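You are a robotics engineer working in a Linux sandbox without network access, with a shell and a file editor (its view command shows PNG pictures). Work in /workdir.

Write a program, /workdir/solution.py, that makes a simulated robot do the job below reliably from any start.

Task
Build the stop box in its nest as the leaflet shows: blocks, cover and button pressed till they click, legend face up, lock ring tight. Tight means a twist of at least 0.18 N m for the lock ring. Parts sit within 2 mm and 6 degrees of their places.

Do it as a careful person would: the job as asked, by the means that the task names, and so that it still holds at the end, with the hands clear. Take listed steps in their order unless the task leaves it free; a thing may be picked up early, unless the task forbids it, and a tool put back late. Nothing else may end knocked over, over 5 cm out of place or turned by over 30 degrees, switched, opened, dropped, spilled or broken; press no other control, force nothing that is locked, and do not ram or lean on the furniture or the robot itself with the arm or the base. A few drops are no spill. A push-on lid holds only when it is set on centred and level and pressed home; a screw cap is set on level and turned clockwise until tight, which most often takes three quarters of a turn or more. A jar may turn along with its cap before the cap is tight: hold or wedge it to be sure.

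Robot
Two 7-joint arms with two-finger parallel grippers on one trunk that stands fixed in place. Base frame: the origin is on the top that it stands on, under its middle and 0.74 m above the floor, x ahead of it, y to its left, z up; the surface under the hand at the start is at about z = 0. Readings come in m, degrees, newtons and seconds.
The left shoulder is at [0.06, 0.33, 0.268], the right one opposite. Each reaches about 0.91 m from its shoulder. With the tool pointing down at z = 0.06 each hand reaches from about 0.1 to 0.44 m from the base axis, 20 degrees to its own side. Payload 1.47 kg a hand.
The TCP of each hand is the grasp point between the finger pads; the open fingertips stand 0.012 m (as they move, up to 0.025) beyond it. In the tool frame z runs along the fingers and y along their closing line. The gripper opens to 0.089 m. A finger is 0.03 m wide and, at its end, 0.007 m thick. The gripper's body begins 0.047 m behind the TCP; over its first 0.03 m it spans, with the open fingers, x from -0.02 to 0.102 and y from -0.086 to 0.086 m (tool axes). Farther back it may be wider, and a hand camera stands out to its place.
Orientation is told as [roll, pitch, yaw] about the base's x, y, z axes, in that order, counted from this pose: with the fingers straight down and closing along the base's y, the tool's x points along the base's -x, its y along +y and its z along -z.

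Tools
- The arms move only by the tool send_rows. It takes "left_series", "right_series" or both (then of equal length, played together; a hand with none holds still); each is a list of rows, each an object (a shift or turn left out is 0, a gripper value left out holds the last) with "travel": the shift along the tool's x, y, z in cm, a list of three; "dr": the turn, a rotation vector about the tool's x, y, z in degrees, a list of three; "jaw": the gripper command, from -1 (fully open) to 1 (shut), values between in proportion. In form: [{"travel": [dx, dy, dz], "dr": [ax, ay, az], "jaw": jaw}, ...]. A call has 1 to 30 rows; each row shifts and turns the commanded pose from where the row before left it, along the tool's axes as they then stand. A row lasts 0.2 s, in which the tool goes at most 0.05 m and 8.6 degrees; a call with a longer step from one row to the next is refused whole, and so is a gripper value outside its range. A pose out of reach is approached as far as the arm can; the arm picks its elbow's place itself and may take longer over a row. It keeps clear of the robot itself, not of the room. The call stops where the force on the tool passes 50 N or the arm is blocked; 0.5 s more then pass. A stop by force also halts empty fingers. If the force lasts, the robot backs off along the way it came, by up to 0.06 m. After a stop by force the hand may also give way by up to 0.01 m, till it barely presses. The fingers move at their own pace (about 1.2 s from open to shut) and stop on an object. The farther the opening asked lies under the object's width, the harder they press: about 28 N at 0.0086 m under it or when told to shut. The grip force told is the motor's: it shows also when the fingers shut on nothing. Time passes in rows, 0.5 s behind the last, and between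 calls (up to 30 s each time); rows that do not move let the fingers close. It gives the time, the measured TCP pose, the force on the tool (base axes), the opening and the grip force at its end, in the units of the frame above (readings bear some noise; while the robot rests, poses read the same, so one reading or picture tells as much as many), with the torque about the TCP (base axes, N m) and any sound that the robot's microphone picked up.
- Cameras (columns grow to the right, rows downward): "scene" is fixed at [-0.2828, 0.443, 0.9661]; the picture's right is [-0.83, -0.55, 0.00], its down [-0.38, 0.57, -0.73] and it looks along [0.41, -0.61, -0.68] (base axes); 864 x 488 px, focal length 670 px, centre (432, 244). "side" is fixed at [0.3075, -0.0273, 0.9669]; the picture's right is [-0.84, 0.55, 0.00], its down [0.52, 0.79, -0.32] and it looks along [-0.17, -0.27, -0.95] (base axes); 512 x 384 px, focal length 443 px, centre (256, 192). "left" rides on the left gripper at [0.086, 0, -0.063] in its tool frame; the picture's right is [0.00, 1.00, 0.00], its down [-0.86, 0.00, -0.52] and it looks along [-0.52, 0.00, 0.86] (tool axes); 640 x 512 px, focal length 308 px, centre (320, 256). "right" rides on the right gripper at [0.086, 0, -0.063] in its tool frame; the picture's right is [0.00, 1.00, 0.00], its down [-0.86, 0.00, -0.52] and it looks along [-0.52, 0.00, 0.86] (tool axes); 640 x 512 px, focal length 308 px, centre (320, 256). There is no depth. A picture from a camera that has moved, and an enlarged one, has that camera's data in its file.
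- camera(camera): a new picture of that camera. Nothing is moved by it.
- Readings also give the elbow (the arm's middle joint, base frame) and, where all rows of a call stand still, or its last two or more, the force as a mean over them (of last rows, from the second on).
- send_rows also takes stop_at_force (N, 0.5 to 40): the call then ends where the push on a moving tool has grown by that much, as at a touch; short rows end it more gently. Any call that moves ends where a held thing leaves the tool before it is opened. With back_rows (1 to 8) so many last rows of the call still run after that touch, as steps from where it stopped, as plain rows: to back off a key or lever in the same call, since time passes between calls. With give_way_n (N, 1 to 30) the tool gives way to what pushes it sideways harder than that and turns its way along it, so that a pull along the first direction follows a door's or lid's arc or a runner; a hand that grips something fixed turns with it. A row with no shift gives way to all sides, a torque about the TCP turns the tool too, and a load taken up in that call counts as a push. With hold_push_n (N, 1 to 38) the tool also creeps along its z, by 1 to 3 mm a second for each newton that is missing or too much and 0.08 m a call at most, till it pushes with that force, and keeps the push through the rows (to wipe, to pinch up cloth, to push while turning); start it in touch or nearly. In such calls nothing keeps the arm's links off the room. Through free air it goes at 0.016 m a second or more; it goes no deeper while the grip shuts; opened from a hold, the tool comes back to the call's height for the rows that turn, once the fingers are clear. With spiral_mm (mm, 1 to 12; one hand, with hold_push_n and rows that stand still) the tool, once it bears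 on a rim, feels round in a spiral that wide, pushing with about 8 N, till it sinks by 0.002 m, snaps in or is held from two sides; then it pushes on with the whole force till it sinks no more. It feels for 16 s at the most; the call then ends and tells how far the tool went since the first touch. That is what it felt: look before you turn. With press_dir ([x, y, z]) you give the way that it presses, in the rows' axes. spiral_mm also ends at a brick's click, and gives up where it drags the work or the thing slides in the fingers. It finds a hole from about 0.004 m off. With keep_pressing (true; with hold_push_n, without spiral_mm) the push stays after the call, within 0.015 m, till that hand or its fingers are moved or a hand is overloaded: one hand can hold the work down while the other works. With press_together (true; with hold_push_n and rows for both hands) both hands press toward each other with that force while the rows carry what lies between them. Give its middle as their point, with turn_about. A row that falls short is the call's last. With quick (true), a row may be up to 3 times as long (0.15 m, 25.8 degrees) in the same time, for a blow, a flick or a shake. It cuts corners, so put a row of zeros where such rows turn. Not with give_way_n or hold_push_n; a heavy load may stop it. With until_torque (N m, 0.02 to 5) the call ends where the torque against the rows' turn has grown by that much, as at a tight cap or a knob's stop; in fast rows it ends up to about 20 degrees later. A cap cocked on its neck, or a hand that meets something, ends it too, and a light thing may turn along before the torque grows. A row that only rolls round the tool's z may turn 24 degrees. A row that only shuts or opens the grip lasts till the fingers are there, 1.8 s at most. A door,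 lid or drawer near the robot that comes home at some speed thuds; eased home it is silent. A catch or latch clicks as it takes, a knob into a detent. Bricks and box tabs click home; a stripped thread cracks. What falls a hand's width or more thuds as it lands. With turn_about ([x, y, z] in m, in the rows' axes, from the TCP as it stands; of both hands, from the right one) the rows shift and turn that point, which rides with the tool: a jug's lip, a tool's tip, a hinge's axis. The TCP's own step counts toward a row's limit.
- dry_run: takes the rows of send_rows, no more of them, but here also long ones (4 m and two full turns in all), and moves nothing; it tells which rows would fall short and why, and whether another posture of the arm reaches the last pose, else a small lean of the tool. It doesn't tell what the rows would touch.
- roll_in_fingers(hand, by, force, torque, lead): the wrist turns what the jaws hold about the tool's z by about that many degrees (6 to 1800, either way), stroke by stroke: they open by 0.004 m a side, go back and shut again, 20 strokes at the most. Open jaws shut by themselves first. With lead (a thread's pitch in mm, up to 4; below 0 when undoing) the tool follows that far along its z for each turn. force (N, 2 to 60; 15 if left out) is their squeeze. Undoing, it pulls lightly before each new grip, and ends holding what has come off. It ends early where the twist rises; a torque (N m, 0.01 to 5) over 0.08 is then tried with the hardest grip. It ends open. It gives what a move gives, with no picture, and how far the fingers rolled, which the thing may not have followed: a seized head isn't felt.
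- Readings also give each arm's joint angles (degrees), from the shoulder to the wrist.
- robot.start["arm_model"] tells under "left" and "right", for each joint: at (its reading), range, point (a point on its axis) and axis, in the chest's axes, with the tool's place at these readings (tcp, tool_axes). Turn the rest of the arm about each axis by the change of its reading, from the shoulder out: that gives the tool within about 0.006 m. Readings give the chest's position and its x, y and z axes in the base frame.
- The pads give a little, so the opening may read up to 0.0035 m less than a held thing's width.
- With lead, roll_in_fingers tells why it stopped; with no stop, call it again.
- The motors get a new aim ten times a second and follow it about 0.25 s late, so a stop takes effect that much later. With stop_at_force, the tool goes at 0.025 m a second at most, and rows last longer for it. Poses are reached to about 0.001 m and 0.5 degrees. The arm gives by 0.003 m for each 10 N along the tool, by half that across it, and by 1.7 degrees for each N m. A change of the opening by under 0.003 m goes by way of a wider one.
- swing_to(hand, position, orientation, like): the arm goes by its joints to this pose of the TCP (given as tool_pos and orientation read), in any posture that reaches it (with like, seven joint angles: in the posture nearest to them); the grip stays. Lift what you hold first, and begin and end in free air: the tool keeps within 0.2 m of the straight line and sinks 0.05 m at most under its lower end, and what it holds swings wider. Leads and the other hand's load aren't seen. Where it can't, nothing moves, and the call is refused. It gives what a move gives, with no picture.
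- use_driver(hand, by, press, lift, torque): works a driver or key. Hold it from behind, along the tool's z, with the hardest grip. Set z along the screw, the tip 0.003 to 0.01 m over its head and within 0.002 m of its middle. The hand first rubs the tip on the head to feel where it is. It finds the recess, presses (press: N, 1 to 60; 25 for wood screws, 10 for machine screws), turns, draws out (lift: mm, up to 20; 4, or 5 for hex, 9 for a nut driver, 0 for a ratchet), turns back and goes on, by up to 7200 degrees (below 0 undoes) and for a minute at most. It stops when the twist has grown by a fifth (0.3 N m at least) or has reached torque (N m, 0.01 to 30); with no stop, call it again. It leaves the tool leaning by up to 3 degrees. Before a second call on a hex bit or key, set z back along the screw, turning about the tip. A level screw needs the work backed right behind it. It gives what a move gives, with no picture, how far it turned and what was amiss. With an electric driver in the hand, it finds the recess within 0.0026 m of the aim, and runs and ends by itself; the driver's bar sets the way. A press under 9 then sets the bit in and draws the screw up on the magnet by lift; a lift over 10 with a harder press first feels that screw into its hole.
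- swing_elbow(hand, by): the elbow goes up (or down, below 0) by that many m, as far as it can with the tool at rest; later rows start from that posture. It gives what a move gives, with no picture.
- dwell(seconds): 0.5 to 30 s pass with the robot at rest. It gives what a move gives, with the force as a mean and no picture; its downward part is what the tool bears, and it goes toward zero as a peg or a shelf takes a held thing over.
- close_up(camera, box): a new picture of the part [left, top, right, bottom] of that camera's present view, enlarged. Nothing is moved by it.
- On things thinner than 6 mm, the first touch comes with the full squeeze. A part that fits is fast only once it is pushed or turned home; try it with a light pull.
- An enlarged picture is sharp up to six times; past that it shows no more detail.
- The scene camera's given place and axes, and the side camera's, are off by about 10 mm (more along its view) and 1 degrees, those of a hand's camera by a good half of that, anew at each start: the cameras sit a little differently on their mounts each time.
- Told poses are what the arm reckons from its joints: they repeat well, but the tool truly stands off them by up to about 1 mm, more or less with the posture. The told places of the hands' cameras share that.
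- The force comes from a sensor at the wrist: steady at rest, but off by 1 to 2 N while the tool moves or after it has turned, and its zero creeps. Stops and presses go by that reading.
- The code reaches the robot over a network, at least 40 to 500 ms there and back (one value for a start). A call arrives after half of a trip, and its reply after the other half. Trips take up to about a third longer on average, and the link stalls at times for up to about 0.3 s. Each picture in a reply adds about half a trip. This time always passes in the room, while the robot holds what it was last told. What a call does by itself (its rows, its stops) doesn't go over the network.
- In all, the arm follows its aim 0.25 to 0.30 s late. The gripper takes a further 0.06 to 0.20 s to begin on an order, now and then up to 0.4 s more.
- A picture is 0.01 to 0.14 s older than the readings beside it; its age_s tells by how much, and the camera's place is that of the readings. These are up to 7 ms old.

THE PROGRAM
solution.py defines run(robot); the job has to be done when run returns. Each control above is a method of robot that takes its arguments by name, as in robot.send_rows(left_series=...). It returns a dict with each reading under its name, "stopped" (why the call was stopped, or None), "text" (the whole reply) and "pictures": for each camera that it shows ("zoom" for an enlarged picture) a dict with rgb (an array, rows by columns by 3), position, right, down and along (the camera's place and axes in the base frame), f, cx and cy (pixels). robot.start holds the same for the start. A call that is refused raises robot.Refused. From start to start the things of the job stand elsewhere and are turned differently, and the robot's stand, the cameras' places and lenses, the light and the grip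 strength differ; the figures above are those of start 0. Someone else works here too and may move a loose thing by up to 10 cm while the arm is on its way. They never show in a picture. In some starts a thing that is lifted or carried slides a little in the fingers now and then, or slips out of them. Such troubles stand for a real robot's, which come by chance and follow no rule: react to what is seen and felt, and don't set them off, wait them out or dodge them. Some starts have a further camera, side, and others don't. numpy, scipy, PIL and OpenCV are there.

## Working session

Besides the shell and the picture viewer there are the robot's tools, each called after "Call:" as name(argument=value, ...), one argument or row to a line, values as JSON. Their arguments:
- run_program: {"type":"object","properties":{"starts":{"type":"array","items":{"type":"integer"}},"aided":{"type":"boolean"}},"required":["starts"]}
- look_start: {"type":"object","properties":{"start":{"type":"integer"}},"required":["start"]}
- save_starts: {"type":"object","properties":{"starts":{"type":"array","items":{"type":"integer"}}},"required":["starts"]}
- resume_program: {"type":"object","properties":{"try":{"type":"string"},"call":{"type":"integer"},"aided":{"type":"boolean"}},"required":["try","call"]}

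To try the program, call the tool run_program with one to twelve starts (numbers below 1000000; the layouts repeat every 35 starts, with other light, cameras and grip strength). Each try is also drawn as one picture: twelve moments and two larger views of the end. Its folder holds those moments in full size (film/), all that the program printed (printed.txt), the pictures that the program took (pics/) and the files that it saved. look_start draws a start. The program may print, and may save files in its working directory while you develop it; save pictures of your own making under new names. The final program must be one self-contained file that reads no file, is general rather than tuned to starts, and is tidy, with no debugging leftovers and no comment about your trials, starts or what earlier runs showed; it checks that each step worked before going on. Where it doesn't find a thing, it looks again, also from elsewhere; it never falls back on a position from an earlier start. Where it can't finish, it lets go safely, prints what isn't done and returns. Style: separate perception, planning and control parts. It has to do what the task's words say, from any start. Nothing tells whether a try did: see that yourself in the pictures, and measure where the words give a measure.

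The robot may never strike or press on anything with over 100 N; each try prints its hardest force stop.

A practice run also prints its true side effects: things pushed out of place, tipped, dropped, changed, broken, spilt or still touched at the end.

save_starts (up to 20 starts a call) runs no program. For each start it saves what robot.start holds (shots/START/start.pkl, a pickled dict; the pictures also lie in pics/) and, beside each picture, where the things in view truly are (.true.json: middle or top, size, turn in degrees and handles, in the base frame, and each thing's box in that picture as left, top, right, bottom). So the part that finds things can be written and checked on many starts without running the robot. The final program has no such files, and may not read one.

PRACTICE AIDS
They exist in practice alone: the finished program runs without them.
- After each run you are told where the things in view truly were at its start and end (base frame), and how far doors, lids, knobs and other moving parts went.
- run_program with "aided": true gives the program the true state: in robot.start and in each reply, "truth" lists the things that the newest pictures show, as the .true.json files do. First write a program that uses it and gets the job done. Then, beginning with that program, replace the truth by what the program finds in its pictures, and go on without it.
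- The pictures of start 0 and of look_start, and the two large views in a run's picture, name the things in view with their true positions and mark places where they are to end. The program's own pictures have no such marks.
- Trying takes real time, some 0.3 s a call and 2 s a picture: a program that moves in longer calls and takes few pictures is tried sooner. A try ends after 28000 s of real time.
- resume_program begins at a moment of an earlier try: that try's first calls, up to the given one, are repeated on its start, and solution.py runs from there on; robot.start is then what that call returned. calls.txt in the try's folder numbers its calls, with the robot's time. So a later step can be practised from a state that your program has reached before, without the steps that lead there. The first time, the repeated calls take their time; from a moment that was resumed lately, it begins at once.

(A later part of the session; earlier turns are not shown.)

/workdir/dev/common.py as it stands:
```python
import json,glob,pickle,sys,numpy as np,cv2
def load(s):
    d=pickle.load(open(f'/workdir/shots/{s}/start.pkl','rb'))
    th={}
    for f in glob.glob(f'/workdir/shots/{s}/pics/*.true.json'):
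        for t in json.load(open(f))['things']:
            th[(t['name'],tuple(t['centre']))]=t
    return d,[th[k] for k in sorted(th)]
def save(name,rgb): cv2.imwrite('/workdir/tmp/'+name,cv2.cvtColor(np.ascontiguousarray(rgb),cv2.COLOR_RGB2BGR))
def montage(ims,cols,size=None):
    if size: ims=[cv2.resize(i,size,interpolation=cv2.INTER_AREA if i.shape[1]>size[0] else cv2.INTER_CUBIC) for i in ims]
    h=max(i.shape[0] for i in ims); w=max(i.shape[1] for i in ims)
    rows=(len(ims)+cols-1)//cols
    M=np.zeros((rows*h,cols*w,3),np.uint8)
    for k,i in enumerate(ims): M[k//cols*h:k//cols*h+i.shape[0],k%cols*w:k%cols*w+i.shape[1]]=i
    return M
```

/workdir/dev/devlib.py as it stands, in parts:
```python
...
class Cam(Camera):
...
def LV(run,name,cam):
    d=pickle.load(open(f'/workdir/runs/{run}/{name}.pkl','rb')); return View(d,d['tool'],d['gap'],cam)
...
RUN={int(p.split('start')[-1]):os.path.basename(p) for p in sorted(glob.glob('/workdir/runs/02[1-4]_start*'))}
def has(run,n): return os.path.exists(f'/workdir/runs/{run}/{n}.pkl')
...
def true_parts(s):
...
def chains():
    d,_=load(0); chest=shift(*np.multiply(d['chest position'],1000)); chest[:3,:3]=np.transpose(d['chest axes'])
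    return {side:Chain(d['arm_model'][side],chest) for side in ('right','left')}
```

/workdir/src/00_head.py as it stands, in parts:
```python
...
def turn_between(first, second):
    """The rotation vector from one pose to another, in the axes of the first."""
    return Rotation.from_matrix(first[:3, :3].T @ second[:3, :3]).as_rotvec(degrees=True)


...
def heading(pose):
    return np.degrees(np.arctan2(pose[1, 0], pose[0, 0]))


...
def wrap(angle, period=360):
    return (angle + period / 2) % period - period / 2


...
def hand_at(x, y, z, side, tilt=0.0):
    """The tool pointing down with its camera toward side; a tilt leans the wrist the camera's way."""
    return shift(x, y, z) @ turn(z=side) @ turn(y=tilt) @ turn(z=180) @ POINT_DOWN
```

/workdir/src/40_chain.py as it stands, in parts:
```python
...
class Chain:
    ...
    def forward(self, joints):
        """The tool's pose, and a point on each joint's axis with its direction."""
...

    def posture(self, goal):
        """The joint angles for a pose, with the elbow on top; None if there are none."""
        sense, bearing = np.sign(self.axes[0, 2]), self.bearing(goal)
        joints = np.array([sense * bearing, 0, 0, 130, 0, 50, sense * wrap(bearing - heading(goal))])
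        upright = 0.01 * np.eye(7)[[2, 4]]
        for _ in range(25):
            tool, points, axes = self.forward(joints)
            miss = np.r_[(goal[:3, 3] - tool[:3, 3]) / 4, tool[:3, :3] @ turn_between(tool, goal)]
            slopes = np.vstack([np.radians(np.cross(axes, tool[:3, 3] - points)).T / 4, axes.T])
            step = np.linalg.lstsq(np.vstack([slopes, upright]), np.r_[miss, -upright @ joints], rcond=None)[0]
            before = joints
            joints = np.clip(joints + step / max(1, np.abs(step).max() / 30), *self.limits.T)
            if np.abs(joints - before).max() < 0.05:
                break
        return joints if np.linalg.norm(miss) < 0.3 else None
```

```bash
cd /workdir; cat runs/008_start0/printed.txt | sed -e 's/right hand would fall short: //; s/the arm would meet the robot.s body/BODY/; s/no clear posture reaches the last pose from here/NOPOSTURE/; s/at its end (1 is at the shoulder)/END/; s/short by//; s/it does with the tool turned by.*//; s/degrees//' | awk '$2==25 || $2==""' | cut -c1-150 | head -70; grep -n "dry\|for " runs/008_start0/solution.py | tail -12; cd dev; python3 - <<'E'
from devlib import *
for s in sorted(RUN):
    N=[p for p in true_parts(s) if p[0]=='nest'][0][2]
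    print(s,N[:2,3],[round(LV(RUN[s],n,Cam()).tool[2,3]) for n in ('n0','n1','n2','n3') if has(RUN[s],n)],end=' | ')
E
```

```text
200 25 180 0 every row is in reach
200 25 100 0 every row is in reach
180 25 180 0 every row is in reach
180 25 100 0 every row is in reach
160 25 180 0 row 2 (row 2: joint 2, 4 END;  0.031 m and 0.0 ; another posture of the arm reaches the last pose)
160 25 180 15 every row is in reach
160 25 100 0 row 2 (row 2: joint 2, 4 END;  0.031 m and 0.0 ; NOPOSTURE; 
160 25 100 15 every row is in reach
140 25 180 0 row 2 (row 2: joint 2, 4 END;  0.056 m and 0.0 ; another posture of the arm reaches the last pose)
140 25 180 15 every row is in reach
140 25 100 0 row 2 (row 2: BODY;  0.077 m and 0.0 ; NOPOSTURE; 
140 25 100 15 row 2 (row 2: BODY;  0.009 m and 0.0 ; NOPOSTURE; 
140 25 100 30 every row is in reach
120 25 180 0 row 2 (row 2: joint 2, 4 END;  0.078 m and 0.0 ; NOPOSTURE; 
120 25 180 15 every row is in reach
120 25 100 0 row 1, 2 (row 1: BODY;  0.011 m and 10.0 ; NOPOSTURE)
120 25 100 15 row 2 (row 2: BODY;  0.068 m and 0.0 ; NOPOSTURE)
120 25 100 30 row 2 (row 2: BODY;  0.054 m and 0.0 ; NOPOSTURE)
120 25 100 45 row 2 (row 2: BODY;  0.039 m and 0.0 ; NOPOSTURE; 
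104 25 180 0 row 1, 2 (row 1: joint 2, 4 END;  0.01 m and 0.0 ; NOPOSTURE; 
104 25 180 15 row 2 (row 2: BODY;  0.01 m and 0.0 ; NOPOSTURE; 
104 25 180 30 every row is in reach
104 25 100 0 row 1, 2 (row 1: BODY;  0.02 m and 16.0 ; NOPOSTURE)
104 25 100 15 row 1, 2 (row 1: BODY;  0.01 m and 8.0 ; NOPOSTURE)
104 25 100 30 row 2 (row 2: BODY;  0.084 m and 2.0 ; NOPOSTURE)
104 25 100 45 row 2 (row 2: BODY;  0.059 m and 0.0 ; NOPOSTURE)
453:        return [int(round(limit)) for limit in (*(middle - half), *(middle + half))]
461:    r=a.readings; extra=[l for l in r['text'].split('\n') if not any(l.startswith(k) for k in('left_','right_','chest','t:','right joints','left joints'))]
486:    for t in r.get('truth',[]):
487:        if not any(k in t['name'] for k in('leaflet','joint','brake','goggles')): print('   ',t['name'],t['centre'],t['yaw'],t['tilt'],t['foot_top_z'])
492:def dry(a,poses):
494:    return a.robot.dry_run(**{a.side+'_series':rows})
508:    r=dry(a,[down(260,-330,40,180)]); print(r)
509:    for rad in (200,180,160,140,120,104):
510:      for z in (25,50):
511:        for yaw in (180,100):
512:          for tilt in (0,15,30,45):
514:            r=dry(a,[shift(60+rad+20,-330,z+80)@turn(y=tilt)@turn(z=yaw)@POINT_DOWN,T])
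0 [ 283. -365.] [90, 90, 90, 90] | 1 [ 333. -365.] [90, 90, 90] | 2 [ 333. -365.] [89, 90, 90] | 3 [ 283. -115.] [90, 90, 90, 90] | 4 [ 333. -365.] [90, 90, 90] | 5 [ 233. -365.] [90, 90, 90, 120] | 6 [ 333. -365.] [90, 90, 90] | 7 [ 333. -365.] [89, 90, 90] | 8 [ 333. -365.] [90, 90, 90] | 9 [ 333. -365.] [90, 90, 90] | 10 [ 283. -115.] [90, 91, 90, 90] | 11 [ 333. -365.] [90, 90, 90] | 12 [ 333. -365.] [90, 90, 89] | 13 [ 333. -365.] [90, 90, 90] | 14 [ 233. -165.] [90, 90, 90, 90] | 15 [ 283. -115.] [90, 90, 90, 90] | 16 [ 283. -115.] [90, 90, 90, 90] | 17 [ 333. -365.] [90, 90, 90] | 18 [ 333. -365.] [90, 90, 90] | 19 [ 333. -365.] [90, 90, 90] | 20 [ 333. -365.] [90, 90, 90] | 21 [ 333. -365.] [90, 89, 90] | 22 [ 333. -365.] [90, 90, 90] | 23 [ 333. -365.] [90, 90, 90] | 24 [ 333. -365.] [90, 90, 90] | 25 [ 333. -365.] [90, 90, 90] | 26 [ 333. -365.] [90, 90, 90] | 27 [ 233. -165.] [90, 90, 90, 90] | 28 [ 333. -365.] [90, 90, 91] | 29 [ 333. -365.] [90, 90, 90] | 30 [ 233. -365.] [90, 90, 90, 121] | 31 [ 233. -165.] [90, 90, 90, 90] | 32 [ 333. -365.] [90, 90, 90] | 33 [ 333. -365.] [90, 90, 90] | 34 [ 333. -365.] [90, 90, 90] | 
```

```bash
cd /workdir; python3 - <<'E'
p='src/40_chain.py'; s=open(p).read()
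a=s.index('    def posture(')
s=s[:a]+'''    def posture(self, goal, near=None):
        """The joint angles for a pose, or None. They stay near the given ones, if any.

        Otherwise the elbow is on top; close to the arm's foot it leans away from the trunk, or it would fold too far.
        """
        sense, bearing = np.sign(self.axes[0, 2]), self.bearing(goal)
        aside = sense * np.sign(self.foot[1])
        joints = np.array([sense * bearing, 0, 8 * aside, 140, 0, 45, sense * wrap(bearing - heading(goal))])
        joints = joints if near is None else near
        for _ in range(40):
            tool, points, axes = self.forward(joints)
            miss = np.r_[(goal[:3, 3] - tool[:3, 3]) / 4, tool[:3, :3] @ turn_between(tool, goal)]
            slopes = np.vstack([np.radians(np.cross(axes, tool[:3, 3] - points)).T / 4, axes.T])
            if near is None:
                wish, weights = np.array([0, 0, 0, 166, 0, 0, 0]), np.diag([0, 0, 1, 20 * (joints[3] > 166), 1, 0, 0])
            else:
                wish, weights = near, np.diag([1, 1, 1, 1 + 10 * (joints[3] > 170), 1, 1, 1])
            step = np.linalg.lstsq(np.vstack([slopes, 0.005 * weights]),
                                   np.r_[miss, 0.005 * weights @ (wish - joints)], rcond=None)[0]
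            before = joints
            joints = np.clip(joints + step / max(1, np.abs(step).max() / 20), *self.limits.T)
            if np.abs(joints - before).max() < 0.1:
                break
        return joints if np.linalg.norm(miss) < 0.3 else None


'''
open(p,'w').write(s)
E
cd dev; python3 - <<'E'
from devlib import *
import time
c=chains()['right']
for z in (20,60,130):
  for r in (110,130,150,176,200,230,260,300):
    t=time.time(); q=c.posture(hand_at(60+r,-330,z,0,0)); t=time.time()-t
    if q is None: print(z,r,None); continue
    h=c.posture(hand_at(60+r,-330,z+100,0,0),q)
    print(z,r,q.round(), c.forward(q)[1][[3,5]].round().tolist(),None if h is None else h.round(),round(t*1000))
E
```

```text
20 110 None
20 130 None
20 150 None
20 176 None
20 200 None
20 230 None
20 260 [ 57. -20. -70. 168. -46.  26.  32.] [[55.0, -427.0, 550.0], [255.0, -370.0, 267.0]] [ 44. -47. -48. 164. -39.  59.  31.] 7
20 300 [  0.  -3.  -0. 164.   0.  20.  -0.] [[96.0, -330.0, 564.0], [284.0, -330.0, 267.0]] [ -0. -24.   0. 160.   0.  44.  -0.] 1
60 110 None
60 130 None
60 150 None
60 176 None
60 200 None
60 230 [ 64. -92. -79. 169. -80.  94.  53.] [[-22.0, -616.0, 267.0], [244.0, -391.0, 307.0]] [ 71. -90. -55. 160. -56. 102.  55.] 8
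60 260 [ 43. -31. -52. 168. -40.  39.  28.] [[-1.0, -443.0, 537.0], [253.0, -365.0, 307.0]] [ 40. -49. -39. 161. -31.  65.  27.] 5
60 300 [ -0. -13.  -0. 163.   0.  30.  -0.] [[47.0, -330.0, 566.0], [284.0, -330.0, 307.0]] [ -0. -29.  -0. 156.   0.  53.   0.] 1
130 110 None
130 130 None
130 150 None
130 176 None
130 200 None
130 230 [ 43. -60. -46. 168. -42.  69.  34.] [[-84.0, -518.0, 448.0], [227.0, -372.0, 377.0]] [ 47. -64. -34. 155. -30.  85.  33.] 4
130 260 [ -0. -36.  -0. 166.   0.  50.   0.] [[-69.0, -330.0, 537.0], [244.0, -330.0, 377.0]] [ -0. -44.  -0. 153.  -0.  71.   0.] 1
130 300 [ -0. -25.  -0. 159.   0.  47.   0.] [[-18.0, -330.0, 555.0], [284.0, -330.0, 377.0]] [ -0. -34.  -0. 147.  -0.  67.   0.] 1
```

```bash
cd /workdir && ls -la . src dev && wc -l src/* && cat dev/build.sh && cat src/00_head.py src/10_shapes.py
```

```text
.:
total 72
drwxr-xr-x 10 agent agent  4096 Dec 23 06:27 .
drwxr-xr-x 22 root  root   4096 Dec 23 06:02 ..
drwxr-xr-x  2 agent agent  4096 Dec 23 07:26 __pycache__
drwxr-xr-x  2 agent agent  4096 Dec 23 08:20 dev
drwxr-xr-x  2 agent agent  4096 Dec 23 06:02 pics
drwxr-xr-x 55 agent agent  4096 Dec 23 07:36 runs
drwxr-xr-x 37 agent agent  4096 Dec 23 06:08 shots
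-rw-r--r--  1 agent agent 29048 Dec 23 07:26 solution.py
drwxr-xr-x  2 agent agent  4096 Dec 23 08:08 src
drwxr-xr-x  3 agent agent  4096 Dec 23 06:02 start0
drwxr-xr-x  2 agent agent  4096 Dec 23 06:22 tmp

dev:
total 220
drwxr-xr-x  2 agent agent 4096 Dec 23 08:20 .
drwxr-xr-x 10 agent agent 4096 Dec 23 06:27 ..
-rw-r--r--  1 agent agent  408 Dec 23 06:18 P0.pkl
-rw-r--r--  1 agent agent  415 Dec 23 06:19 P1.pkl
-rwxr-xr-x  1 agent agent  116 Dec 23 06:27 build.sh
-rw-r--r--  1 agent agent 4806 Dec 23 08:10 bundle.pkl
-rw-r--r--  1 agent agent 1170 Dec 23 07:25 c1.py
-rw-r--r--  1 agent agent  948 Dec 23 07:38 c2.py
-rw-r--r--  1 agent agent 1299 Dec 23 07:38 c3.py
-rw-r--r--  1 agent agent 1999 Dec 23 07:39 c4.py
-rw-r--r--  1 agent agent 1787 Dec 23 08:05 c5.py
-rw-r--r--  1 agent agent  723 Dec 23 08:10 c6.py
-rw-r--r--  1 agent agent 1036 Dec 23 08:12 c7.py
-rw-r--r--  1 agent agent  351 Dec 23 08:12 c8.py
-rw-r--r--  1 agent agent  410 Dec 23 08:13 c9.py
-rw-r--r--  1 agent agent  850 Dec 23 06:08 common.py
-rw-r--r--  1 agent agent 3080 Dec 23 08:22 devlib.py
-rw-r--r--  1 agent agent 2242 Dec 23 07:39 dims.py
-rw-r--r--  1 agent agent 2659 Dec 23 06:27 e1.py
-rw-r--r--  1 agent agent 1241 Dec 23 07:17 e10.py
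-rw-r--r--  1 agent agent 1745 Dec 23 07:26 e11.py
-rw-r--r--  1 agent agent  764 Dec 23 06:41 e2.py
-rw-r--r--  1 agent agent 1322 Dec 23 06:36 e3.py
-rw-r--r--  1 agent agent 3132 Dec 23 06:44 e4.py
-rw-r--r--  1 agent agent  773 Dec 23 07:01 e5.py
-rw-r--r--  1 agent agent 1857 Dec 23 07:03 e6.py
-rw-r--r--  1 agent agent  671 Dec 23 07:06 e7.py
-rw-r--r--  1 agent agent 1877 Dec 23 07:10 e8.py
-rw-r--r--  1 agent agent  877 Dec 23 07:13 e9.py
-rw-r--r--  1 agent agent 4510 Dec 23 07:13 exp_common.py
-rw-r--r--  1 agent agent 1198 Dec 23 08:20 f1.py
-rw-r--r--  1 agent agent  347 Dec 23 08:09 f2.py
-rw-r--r--  1 agent agent  308 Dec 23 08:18 f3.py
-rw-r--r--  1 agent agent 2952 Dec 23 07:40 fingers.pkl
-rw-r--r--  1 agent agent 3948 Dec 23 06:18 fit0.py
-rw-r--r--  1 agent agent 1283 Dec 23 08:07 h1.py
-rw-r--r--  1 agent agent 1096 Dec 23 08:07 h2.py
-rw-r--r--  1 agent agent 1860 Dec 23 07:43 k1.py
-rw-r--r--  1 agent agent 1134 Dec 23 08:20 k2.py
-rw-r--r--  1 agent agent  726 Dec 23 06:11 kin.py
-rw-r--r--  1 agent agent 1367 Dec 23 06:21 lay.py
-rw-r--r--  1 agent agent 2033 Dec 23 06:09 lib0.py
-rw-r--r--  1 agent agent 1895 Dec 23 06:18 m1.py
-rw-r--r--  1 agent agent 1661 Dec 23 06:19 m2.py
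-rw-r--r--  1 agent agent 1300 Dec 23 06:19 m3.py
-rw-r--r--  1 agent agent  542 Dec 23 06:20 m4.py
-rw-r--r--  1 agent agent 1120 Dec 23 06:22 m5.py
-rw-r--r--  1 agent agent 1057 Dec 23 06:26 m6.py
-rw-r--r--  1 agent agent  567 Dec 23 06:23 mnt.py
-rw-r--r--  1 agent agent  892 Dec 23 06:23 mnt2.py
-rw-r--r--  1 agent agent  214 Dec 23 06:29 show.py
-rw-r--r--  1 agent agent  628 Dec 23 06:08 summ.py
-rw-r--r--  1 agent agent  185 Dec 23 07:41 v1.py

src:
total 56
drwxr-xr-x  2 agent agent  4096 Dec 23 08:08 .
drwxr-xr-x 10 agent agent  4096 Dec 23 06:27 ..
-rw-r--r--  1 agent agent  3128 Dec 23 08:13 00_head.py
-rw-r--r--  1 agent agent  7075 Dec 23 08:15 10_shapes.py
-rw-r--r--  1 agent agent 10582 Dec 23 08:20 20_view.py
-rw-r--r--  1 agent agent  1145 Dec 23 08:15 25_kinds.py
-rw-r--r--  1 agent agent  7197 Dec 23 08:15 30_find.py
-rw-r--r--  1 agent agent  2972 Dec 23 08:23 40_chain.py
-rw-r--r--  1 agent agent  5032 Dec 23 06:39 50_arm.py
  108 src/00_head.py
  142 src/10_shapes.py
  219 src/20_view.py
   36 src/25_kinds.py
  146 src/30_find.py
   60 src/40_chain.py
  114 src/50_arm.py
  825 total
#!/bin/bash
# build.sh [tail.py]
cd /workdir; cat src/[0-9]*.py $1 > solution.py; python3 -m py_compile solution.py
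"""Builds the emergency stop box in its nest.

Lengths are in mm and angles in degrees; only the class Arm speaks the robot's units.
A pose is a 4 x 4 matrix, in the base frame unless its name says otherwise.
"""
from dataclasses import dataclass
from functools import cached_property

import cv2
import numpy as np
from scipy import ndimage
from scipy.optimize import linear_sum_assignment
from scipy.spatial import ConvexHull
from scipy.spatial.transform import Rotation


# ======================================================================================
# Geometry
# ======================================================================================

def shift(x=0.0, y=0.0, z=0.0):
    pose = np.eye(4)
    pose[:3, 3] = x, y, z
    return pose


def turn(x=0.0, y=0.0, z=0.0):
    """The turn given by a rotation vector."""
    pose = np.eye(4)
    pose[:3, :3] = cv2.Rodrigues(np.radians([x, y, z]))[0]
    return pose


def motion(vector):
    """A shift followed by a turn, from six numbers."""
    return shift(*vector[:3]) @ turn(*vector[3:6])


def inverse(pose):
    back = np.eye(4)
    back[:3, :3] = pose[:3, :3].T
    back[:3, 3] = -pose[:3, :3].T @ pose[:3, 3]
    return back


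def moved(pose, points):
    return np.asarray(points, float) @ pose[:3, :3].T + pose[:3, 3]


def turn_between(first, second):
    """The rotation vector from one pose to another, in the axes of the first."""
    return Rotation.from_matrix(first[:3, :3].T @ second[:3, :3]).as_rotvec(degrees=True)


def angle_between(first, second):
    return np.linalg.norm(turn_between(first, second))


def distance(first, second):
    return np.linalg.norm(first[:3, 3] - second[:3, 3])


def blend(first, second, share):
    between = first @ turn(*turn_between(first, second) * share)
    between[:3, 3] += (second[:3, 3] - first[:3, 3]) * share
    return between


def heading(pose):
    return np.degrees(np.arctan2(pose[1, 0], pose[0, 0]))


def lean(pose):
    """How far a pose's z axis is from straight up."""
    return np.degrees(np.arccos(np.clip(pose[2, 2], -1, 1)))


def wrap(angle, period=360):
    return (angle + period / 2) % period - period / 2


def box(xs, ys, zs, chamfer=0.0):
    """The corners of a box, given by its two limits along each axis."""
    corners = np.array([(x, y, z) for x in xs for y in ys for z in zs], float)
    if not chamfer:
        return corners
    inward = np.sign(corners.mean(0) - corners) * chamfer
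    return np.vstack([corners + inward * (1 - axis) for axis in np.eye(3)])


def lathe(*profile, sides=48):
    """The corners of a body round the z axis, from (radius, height) pairs."""
    angles = np.linspace(0, 2 * np.pi, sides, endpoint=False)
    return np.array([(r * np.cos(a), r * np.sin(a), z) for r, z in profile for a in angles])


def at_height(pose, height):
    return shift(z=height - pose[2, 3]) @ pose


POINT_DOWN = turn(y=180)


def hand_at(x, y, z, side, tilt=0.0):
    """The tool pointing down with its camera toward side; a tilt leans the wrist the camera's way."""
    return shift(x, y, z) @ turn(z=side) @ turn(y=tilt) @ turn(z=180) @ POINT_DOWN


# ======================================================================================
# Shapes of the parts and of the hand
# ======================================================================================

class Solid:
    """A union of convex pieces that tells which of its edges an eye sees.

    Blank pieces hide edges but have none of their own. Marks are further edges, each a closed or
    open line of points with the direction that it faces. A bore is given by its two rims.
    """

    def __init__(self, pieces, blanks=(), marks=(), bore=(), creases=False, spacing=1.5):
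        self.pieces = list(pieces) + list(blanks)
        self.bore = bore
        self.corners = np.vstack(self.pieces)
        self.middle = (self.corners.min(0) + self.corners.max(0)) / 2
        self.radius = np.linalg.norm(self.corners - self.middle, axis=1).max()
        hulls = [ConvexHull(piece) for piece in self.pieces]
        self.planes = [np.unique(hull.equations.round(6), axis=0) for hull in hulls]
        lines = [line for hull in hulls[:len(pieces)] for line in self._hull_edges(hull, creases)]
        for points, facing in marks:
            points = np.asarray(points, float)
            lines += [(a, b, facing, facing, True) for a, b in zip(points, points[1:])]
        samples = []
        for a, b, left, right, sharp in lines:
            length = np.linalg.norm(b - a)
            count = int(round(length / spacing + 0.2))
            samples += [np.r_[a + (b - a) * (i + 0.5) / count, (b - a) / length, left, right, sharp]
                        for i in range(count)]
        self.samples = np.array(samples).reshape(-1, 13)

    @staticmethod
    def _hull_edges(hull, creases):
        for face, neighbours in enumerate(hull.neighbors):
            for other in neighbours[neighbours > face]:
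                left, right = hull.equations[[face, other], :3]
                if left @ right < 0.9999:
                    a, b = hull.points[np.intersect1d(hull.simplices[face], hull.simplices[other])]
                    yield a, b, left, right, creases and left @ right < 0.6

    @cached_property
    def cloud(self):
        """Points that fill the solid."""
        low, high = self.corners.min(0), self.corners.max(0)
        grid = np.mgrid[tuple(slice(a + 0.1, b - 0.1, 1j * (2 + (b - a) // 5)) for a, b in zip(low, high))]
        grid = grid.reshape(3, -1).T
        within = np.any([(grid @ planes[:, :3].T + planes[:, 3]).max(1) < 0 for planes in self.planes], axis=0)
        return np.vstack([grid[within], self.corners])

    def crossed(self, points, eye):
        """For each line of sight: whether the solid lies before the point, and whether behind it."""
        before, behind = np.zeros((2, len(points)), bool)
        for planes in self.planes:
            height = points @ planes[:, :3].T + planes[:, 3] + 0.05
            slope = (eye - points) @ planes[:, :3].T + 1e-12
            reach = -height / slope
            enter = np.where(slope < 0, reach, -np.inf).max(1)
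            leave = np.where(slope > 0, reach, np.inf).min(1)
            before |= (enter < leave) & (leave > 0)
            behind |= (enter < leave) & (leave <= 0)
        return before, behind

    def edges(self, eye):
        """Points on the visible edges, their directions, their outward normals, which are outline."""
        points, along, left, right = (self.samples[:, i:i + 3] for i in (0, 3, 6, 9))
        sight = eye - points
        sight /= np.linalg.norm(sight, axis=1, keepdims=True)
        faces = np.stack([(left * sight).sum(1), (right * sight).sum(1)])
        contour = faces.prod(0) < 0
        chosen = np.flatnonzero(contour | (faces.min(0) > 0.15) & (self.samples[:, 12] > 0))
        before, behind = self.crossed(points[chosen], eye)
        chosen, behind = chosen[~before], behind[~before]
        return points[chosen], along[chosen], (left + right)[chosen], contour[chosen] & ~behind


UP = (0, 0, 1)


def circle(radius, height):
    points = lathe((radius, height))
    return np.vstack([points, points[:1]])


def along_x(points):
    return moved(turn(y=90), points)


def rim_marks():
    """The edges of the base's rim: the inner ones, and the outer ones as seen from across the base."""
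    marks = []
    for wall in (turn(z=angle) for angle in (0, 90, 180, 270)):
        for ends in ((-28, -13), (13, 28)):
            marks.append((moved(wall, [(31.15, y, 36) for y in ends]), UP))
            marks.append((moved(wall, [(34.15, y, 36) for y in ends]), moved(wall, (-0.93, 0, -0.37))))
    return marks


def slot_marks():
    """The sides of the slot, on both faces of its wall and across the rim."""
    marks = []
    for y in (-10, 10):
        marks += [([(31, y, 20), (31, y, 35)], (-1, 0, 0)), ([(34, y, 20), (34, y, 35)], (1, 0, 0)),
                  ([(31, y, 36), (34, y, 36)], UP)]
    return marks


# Each part stands on z = 0 of its own frame. The base's frame lies on the table under its middle,
# with x toward the slot; the gland's lies under its groove, with x toward its nose.
BLOCK = Solid([box((-6, 6), (-17, 17), (0, 40), 0.8)], blanks=[box((-2.5, 2.5), (-4, 4), (39, 44))])
GLAND = Solid([box((-4.7, -1.7), (-13, 13), (0, 20.6)), box((1.7, 4.7), (-13, 13), (0, 20.6)),
               along_x(lathe((11.55, 4.7), (11.55, 20.7), sides=6) @ turn(z=30)[:3, :3]) + (0, 0, 10.3),
               along_x(lathe((8.5, 20.7), (8.5, 25.7), (4.5, 28.7), sides=32)) + (0, 0, 10.3)],
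              blanks=[box((-1.8, 1.8), (-9.7, 9.7), (0, 20.6))], creases=True)
COVER = Solid([box((-34, 34), (-34, 34), (6, 32), 1.0), lathe((11, 32), (11, 46), (10, 47), sides=32)],
              blanks=[lathe((5, 47), (5, 61), sides=12)])
LEGEND = Solid([lathe((28.4, 0), (29, 0.6), (29, 2.4), (28.4, 3), sides=72)])
RING = Solid([lathe((16.1, 0), (16.1, 10))], marks=[(circle(12.6, 10), UP)],
             bore=(circle(10, 0), circle(10, 10)), creases=True)
BUTTON = Solid([lathe((20, 12), (20, 21), (15, 26), (8, 27.7), (2, 28), sides=64),
                lathe((10, 0), (10, 12), sides=32)])
NEST = Solid([box((-55.35, 55.35), (-55.35, 55.35), (0, 6))],
             blanks=[box((-35, 35), (-35, 35), (6, 36)), box((-40, 40), (-40, 40), (6, 16))], spacing=3)
RIM = Solid([], blanks=[box((-30, 30), (-30, 30), (6, 7))], marks=rim_marks(), spacing=2)
SLOT = Solid([], blanks=[box((-30, 30), (-30, 30), (6, 7))], marks=slot_marks(), spacing=1)

FULL_GAP = 88.7
CAMERA_MOUNT = shift(86, 0, -63) @ turn(y=-31.16) @ turn(z=90)


def fingertip(gap):
    """How far the fingertips stand beyond the TCP: they swing on links of 55 mm."""
    return 11.0 - 42.04 + np.sqrt(55 ** 2 - (35.47 - (FULL_GAP - gap) / 2) ** 2)


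def fingers(gap):
    """The two fingers in the tool's frame."""
    tip, inner = fingertip(gap), gap / 2
    one = [box((-14.5, 14.5), (inner, inner + 6), (tip - 37, tip)),
           box((-16, 16), (inner + 5, inner + 12), (tip - 45, tip - 16)),
           box((-18, 18), (inner + 3, inner + 24), (tip - 80, tip - 38))]
    return Solid([], blanks=one + [piece * (1, -1, 1) for piece in one])
```

```bash
cd /workdir && cat src/20_view.py src/25_kinds.py
```

```text
# ======================================================================================
# Perception: pictures, and fitting shapes to their edges
# ======================================================================================

BRIGHTNESS = np.full((1, 3), 0.577, np.float32)
HUE = np.array([(1, -1, 0), (0.5, 0.5, -1), (0.12, 0.12, 0.12)], np.float32)


TABLE, RED, GREEN, YELLOW, GREY, WHITE, SHADE, OTHER, HIDDEN = range(9)


def tints(picture):
    """How bright each pixel is, how pale (against green) and how warm, as logarithms."""
    red, green, blue = np.moveaxis(np.log(picture + 8), -1, 0)
    return green, red + blue - 2 * green, red - blue


def commonest(first, second):
    counts, firsts, seconds = np.histogram2d(first, second, 120, ((-0.8, 0.4), (-0.6, 0.6)))
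    row, column = np.unravel_index(ndimage.gaussian_filter(counts, 2).argmax(), counts.shape)
    return firsts[row:row + 2].mean(), seconds[column:column + 2].mean()


class Camera:
    """What has been learnt of a hand's camera: how it sits on the hand, and how it shows colours."""

    def __init__(self):
        self.mount = CAMERA_MOUNT
        self.calibrated = False
        self.table_tint = self.contrast = None

    def learn_colours(self, views):
        """Notes the tint of the green table, and how far that is from the tint of white things."""
        bright, pale, warm = tints(np.vstack([view.smooth[::2, ::2].reshape(-1, 3) for view in views]))
        brightest = bright + pale / 2 > np.percentile(bright + pale / 2, 93)
        white = commonest(pale[brightest], warm[brightest])
        greenish = (pale < white[0] - 0.09) & (np.abs(warm - white[1]) < 0.15)
        self.table_tint = commonest(pale[greenish], warm[greenish])
        self.contrast = np.clip(white[0] - self.table_tint[0], 0.12, 0.3)

    def colour_classes(self, picture, shadow_width):
        """Names each pixel's colour, relative to the table around it: that undoes wide shadows."""
        bright, pale, warm = tints(picture)
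        pale, warm = (pale - self.table_tint[0]) / self.contrast, (warm - self.table_tint[1]) / self.contrast
        likely = (np.abs(pale + 0.45) < 0.95) & (np.abs(warm) < 0.55)
        bright = bright - (np.median(bright[likely]) if likely.any() else bright.mean())
        weight = ndimage.uniform_filter(likely + 0.005, shadow_width)
        bright, pale, warm = (layer - ndimage.uniform_filter(layer * likely, shadow_width) / weight
                              for layer in (bright, pale, warm))
        grey = (np.abs(pale - 1.4) < 0.85) & (np.abs(warm - 0.3) < 1)
        table = (np.abs(pale) < 0.9) & (np.abs(warm) < 0.7)
        tests = {RED: (pale > 1.6) & (warm > 1.6), GREEN: (pale < -0.8) & (np.abs(warm) < -0.6 * pale),
                 YELLOW: (pale < 1.2) & (warm > np.clip(1.15 - 2 * bright, 0.8, 2.2)),
                 WHITE: grey & (bright > 0.2), GREY: grey, SHADE: table & (bright < -0.27), TABLE: table}
        return np.select(list(tests.values()), list(tests), OTHER).astype(np.uint8)


class View:
    """A picture from a hand's camera, with the pose of the tool and the gap of the fingers."""

    def __init__(self, picture, tool, gap, camera):
        self.rgb = np.asarray(picture["rgb"])
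        self.smooth = cv2.GaussianBlur(self.rgb.astype(np.float32), (0, 0), 1.0)
        self.size = np.array(self.rgb.shape[1::-1])
        self.focal = picture["f"]
        self.centre = np.array([picture["cx"], picture["cy"]]) - 0.5
        self.tool, self.gap, self.camera = tool, gap, camera
        self.fingers = fingers(gap)

    @property
    def pose(self):
        return self.tool @ self.camera.mount

    def pixels(self, in_camera):
        return self.centre + self.focal * in_camera[..., :2] / np.maximum(in_camera[..., 2:], 1.0)

    def project(self, points):
        return self.pixels(moved(inverse(self.pose), points))

    def on_level(self, pixels, height):
        """Where the lines of sight through pixels meet a level plane."""
        flat = (np.asarray(pixels, float) - self.centre) / self.focal
        rays = np.concatenate([flat, np.ones_like(flat[..., :1])], -1) @ self.pose[:3, :3].T
        return self.pose[:3, 3] + rays * (height - self.pose[2, 3]) / np.minimum(rays[..., 2:], -1e-6)

    def scale(self, point):
        """Pixels to a millimetre at a point."""
        return self.focal / max(moved(inverse(self.pose), point)[2], 1.0)

    def inside(self, pixels, margin=3):
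        return ((pixels >= margin) & (pixels < self.size - margin)).all(-1)

    @cached_property
    def colours(self):
        colours = self.camera.colour_classes(self.smooth, int(60 * self.focal / self.pose[2, 3]))
        colours[grown(self.silhouette(self.fingers, self.tool), 12)] = HIDDEN
        return colours

    def silhouette(self, solid, pose, corner=(0, 0), size=None):
        """The pixels that a solid covers, in the whole picture or in a window of it."""
        place = inverse(self.pose) @ pose

        def filled(*pieces):
            mask = np.zeros((self.size if size is None else size)[::-1], np.uint8)
            for piece in pieces:
                pixels = np.round((self.pixels(moved(place, piece)) - corner) * 16).astype(np.int32)
                cv2.fillConvexPoly(mask, cv2.convexHull(pixels), 1, cv2.LINE_8, 4)
            return mask > 0

        mask = filled(*solid.pieces)
        return mask & ~(filled(solid.bore[0]) & filled(solid.bore[1])) if solid.bore else mask

    def edges(self, solid, pose, screens=()):
        """The edges of a solid that this view shows; screens are (solid, pose) pairs that hide."""
        eye = self.pose[:3, 3]
        points, along, outward, outline = solid.edges(moved(inverse(pose), eye))
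        world = moved(pose, points)
        pixels = self.project(world)
        seen = self.inside(pixels)
        for screen, place in [(self.fingers, self.tool), *screens]:
            back = inverse(place)
            seen &= ~screen.crossed(moved(back, world), moved(back, eye))[0]
        step = self.project(moved(pose, points + 0.1 * along)) - pixels
        normals = step[:, ::-1] * (1, -1) / (np.linalg.norm(step, axis=1, keepdims=True) + 1e-9)
        away = self.project(moved(pose, points + 0.1 * outward)) - pixels
        normals *= np.where((normals * away).sum(1) < 0, -1, 1)[:, None]
        return Edges(points[seen], pixels[seen], normals[seen], outline[seen], seen.mean() if len(seen) else 0)


@dataclass
class Edges:
    points: np.ndarray
    pixels: np.ndarray
    normals: np.ndarray
    outline: np.ndarray
    share_seen: float


def grown(mask, pixels):
    return cv2.distanceTransform((~mask).view(np.uint8), cv2.DIST_L2, 3) <= pixels


def sample(image, pixels):
    flat = pixels.reshape(len(pixels), -1, 2).astype(np.float32)
    values = cv2.remap(image, flat[..., 0], flat[..., 1], cv2.INTER_LINEAR, borderMode=cv2.BORDER_REPLICATE)
    return values.reshape(pixels.shape[:-1] + image.shape[2:])


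def edge_strengths(view, edges, offsets, channels):
    """The change of colour across each edge, at these offsets along its normal."""
    steps = np.r_[offsets[0] - 1, offsets[0] - 0.5, offsets, offsets[-1] + 0.5, offsets[-1] + 1]
    across = edges.normals[:, None, None] * steps[:, None, None]
    beside = edges.normals[:, None, None, ::-1] * (1, -1) * np.array([-2.0, 0, 2])[:, None]
    profile = sample(view.smooth, edges.pixels[:, None, None] + across + beside).mean(2) @ channels.T
    return np.linalg.norm(profile[:, 4:] - profile[:, :-4], axis=2)


def find_edges(view, edges, reach, channels):
    """The offset of the clearest edge within reach pixels of each expected one, and whether there is one."""
    offsets = np.arange(-np.ceil(reach) - 1, np.ceil(reach) + 1.1, 0.5)
    strength = edge_strengths(view, edges, offsets, channels)
    peak = (strength[:, 1:-1] >= strength[:, :-2]) & (strength[:, 1:-1] >= strength[:, 2:])
    best = (peak * strength[:, 1:-1] * np.exp(-(offsets[1:-1] / (reach + 1)) ** 2)).argmax(1)
    rows = np.arange(len(best))
    before, top, after = (strength[rows, best + i] for i in range(3))
    fraction = np.clip(0.5 * (before - after) / (before - 2 * top + after - 1e-9), -0.5, 0.5)
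    return offsets[best + 1] + 0.5 * fraction, peak[rows, best] & (top > 4)


@dataclass
class Sight:
    """A solid in a view; place gives its pose in the camera's frame from the unknowns of a fit."""
    view: View
    solid: Solid
    place: object
    channels: np.ndarray
    screens: tuple = ()
    slack: float = 0.12


def fit_edges(sights, spread, reaches, start=None):
    """Finds the unknowns that lay the solids' edges on those of the pictures.

    spread is how far each unknown is expected from zero, reaches how far (mm) edges are sought in each
    round. Returns the unknowns and, for each sight, the share of its edges that were met.
    """
    spread = np.asarray(spread, float)
    unknowns = np.zeros(len(spread)) if start is None else np.array(start, float)

    def measure(sight, reach):
        pose = sight.view.pose @ sight.place(unknowns)
        edges = sight.view.edges(sight.solid, pose, sight.screens)
        if len(edges.points) < 8:
            return None
        scale = sight.view.scale(moved(pose, sight.solid.middle))
        offsets, found = find_edges(sight.view, edges, reach * scale, sight.channels)
        return sight, edges, offsets, found, scale

    for reach in reaches:
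        slopes, misses = [np.zeros((0, len(spread)))], [np.zeros(0)]
        for sight, edges, offsets, found, scale in filter(None, (measure(sight, reach) for sight in sights)):
            tolerance = max(reach * scale / 3, sight.slack * scale, 0.5)
            nudged = [sight.view.pixels(moved(sight.place(unknowns + nudge), edges.points)) - edges.pixels
                      for nudge in 0.01 * np.eye(len(spread))]
            slopes.append((nudged * edges.normals).sum(2).T[found] / 0.01 / tolerance)
            misses.append(offsets[found] / tolerance)
        slopes, misses, step = np.vstack(slopes), np.concatenate(misses), np.zeros(len(spread))
        for _ in range(15):
            weighted = slopes.T * 0.25 / (1 + (misses - slopes @ step) ** 2)
            step = np.linalg.solve(weighted @ slopes + np.diag(spread ** -2.0),
                                   weighted @ misses - unknowns / spread ** 2)
        unknowns = unknowns + step
    shares = []
    for sight in sights:
        target = measure(sight, 0.6)
        shares.append(np.mean(target[3] & (np.abs(target[2]) < 0.35 * target[4] + 0.5)) if target else 0.0)
    return unknowns, shares


# ======================================================================================
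# The things of the job
# ======================================================================================

@dataclass(eq=False)
class Kind:
    """A kind of thing: how it looks, and how it may lie on the table."""
    name: str
    solid: Solid
    colours: tuple
    channels: np.ndarray
    period: float  # the least turn about its z axis that leaves it the same; 0 for a round one
    rests: tuple = (np.eye(4),)


@dataclass(eq=False)
class Thing:
    kind: Kind
    pose: np.ndarray

    @property
    def middle(self):
        return moved(self.pose, self.kind.solid.middle)


KINDS = {kind.name: kind for kind in (
    Kind("nest", NEST, (GREY, WHITE), HUE, 90),
    Kind("red block", BLOCK, (RED,), HUE, 180),
    Kind("green block", BLOCK, (GREEN,), HUE, 180),
    Kind("gland", GLAND, (GREY, SHADE), BRIGHTNESS, 360),
    Kind("cover", COVER, (YELLOW,), HUE, 90),
    Kind("legend", LEGEND, (YELLOW,), HUE, 0, (shift(z=16), np.eye(4))),
    Kind("ring", RING, (GREY, SHADE), BRIGHTNESS, 0),
    Kind("button", BUTTON, (RED,), HUE, 0))}
```

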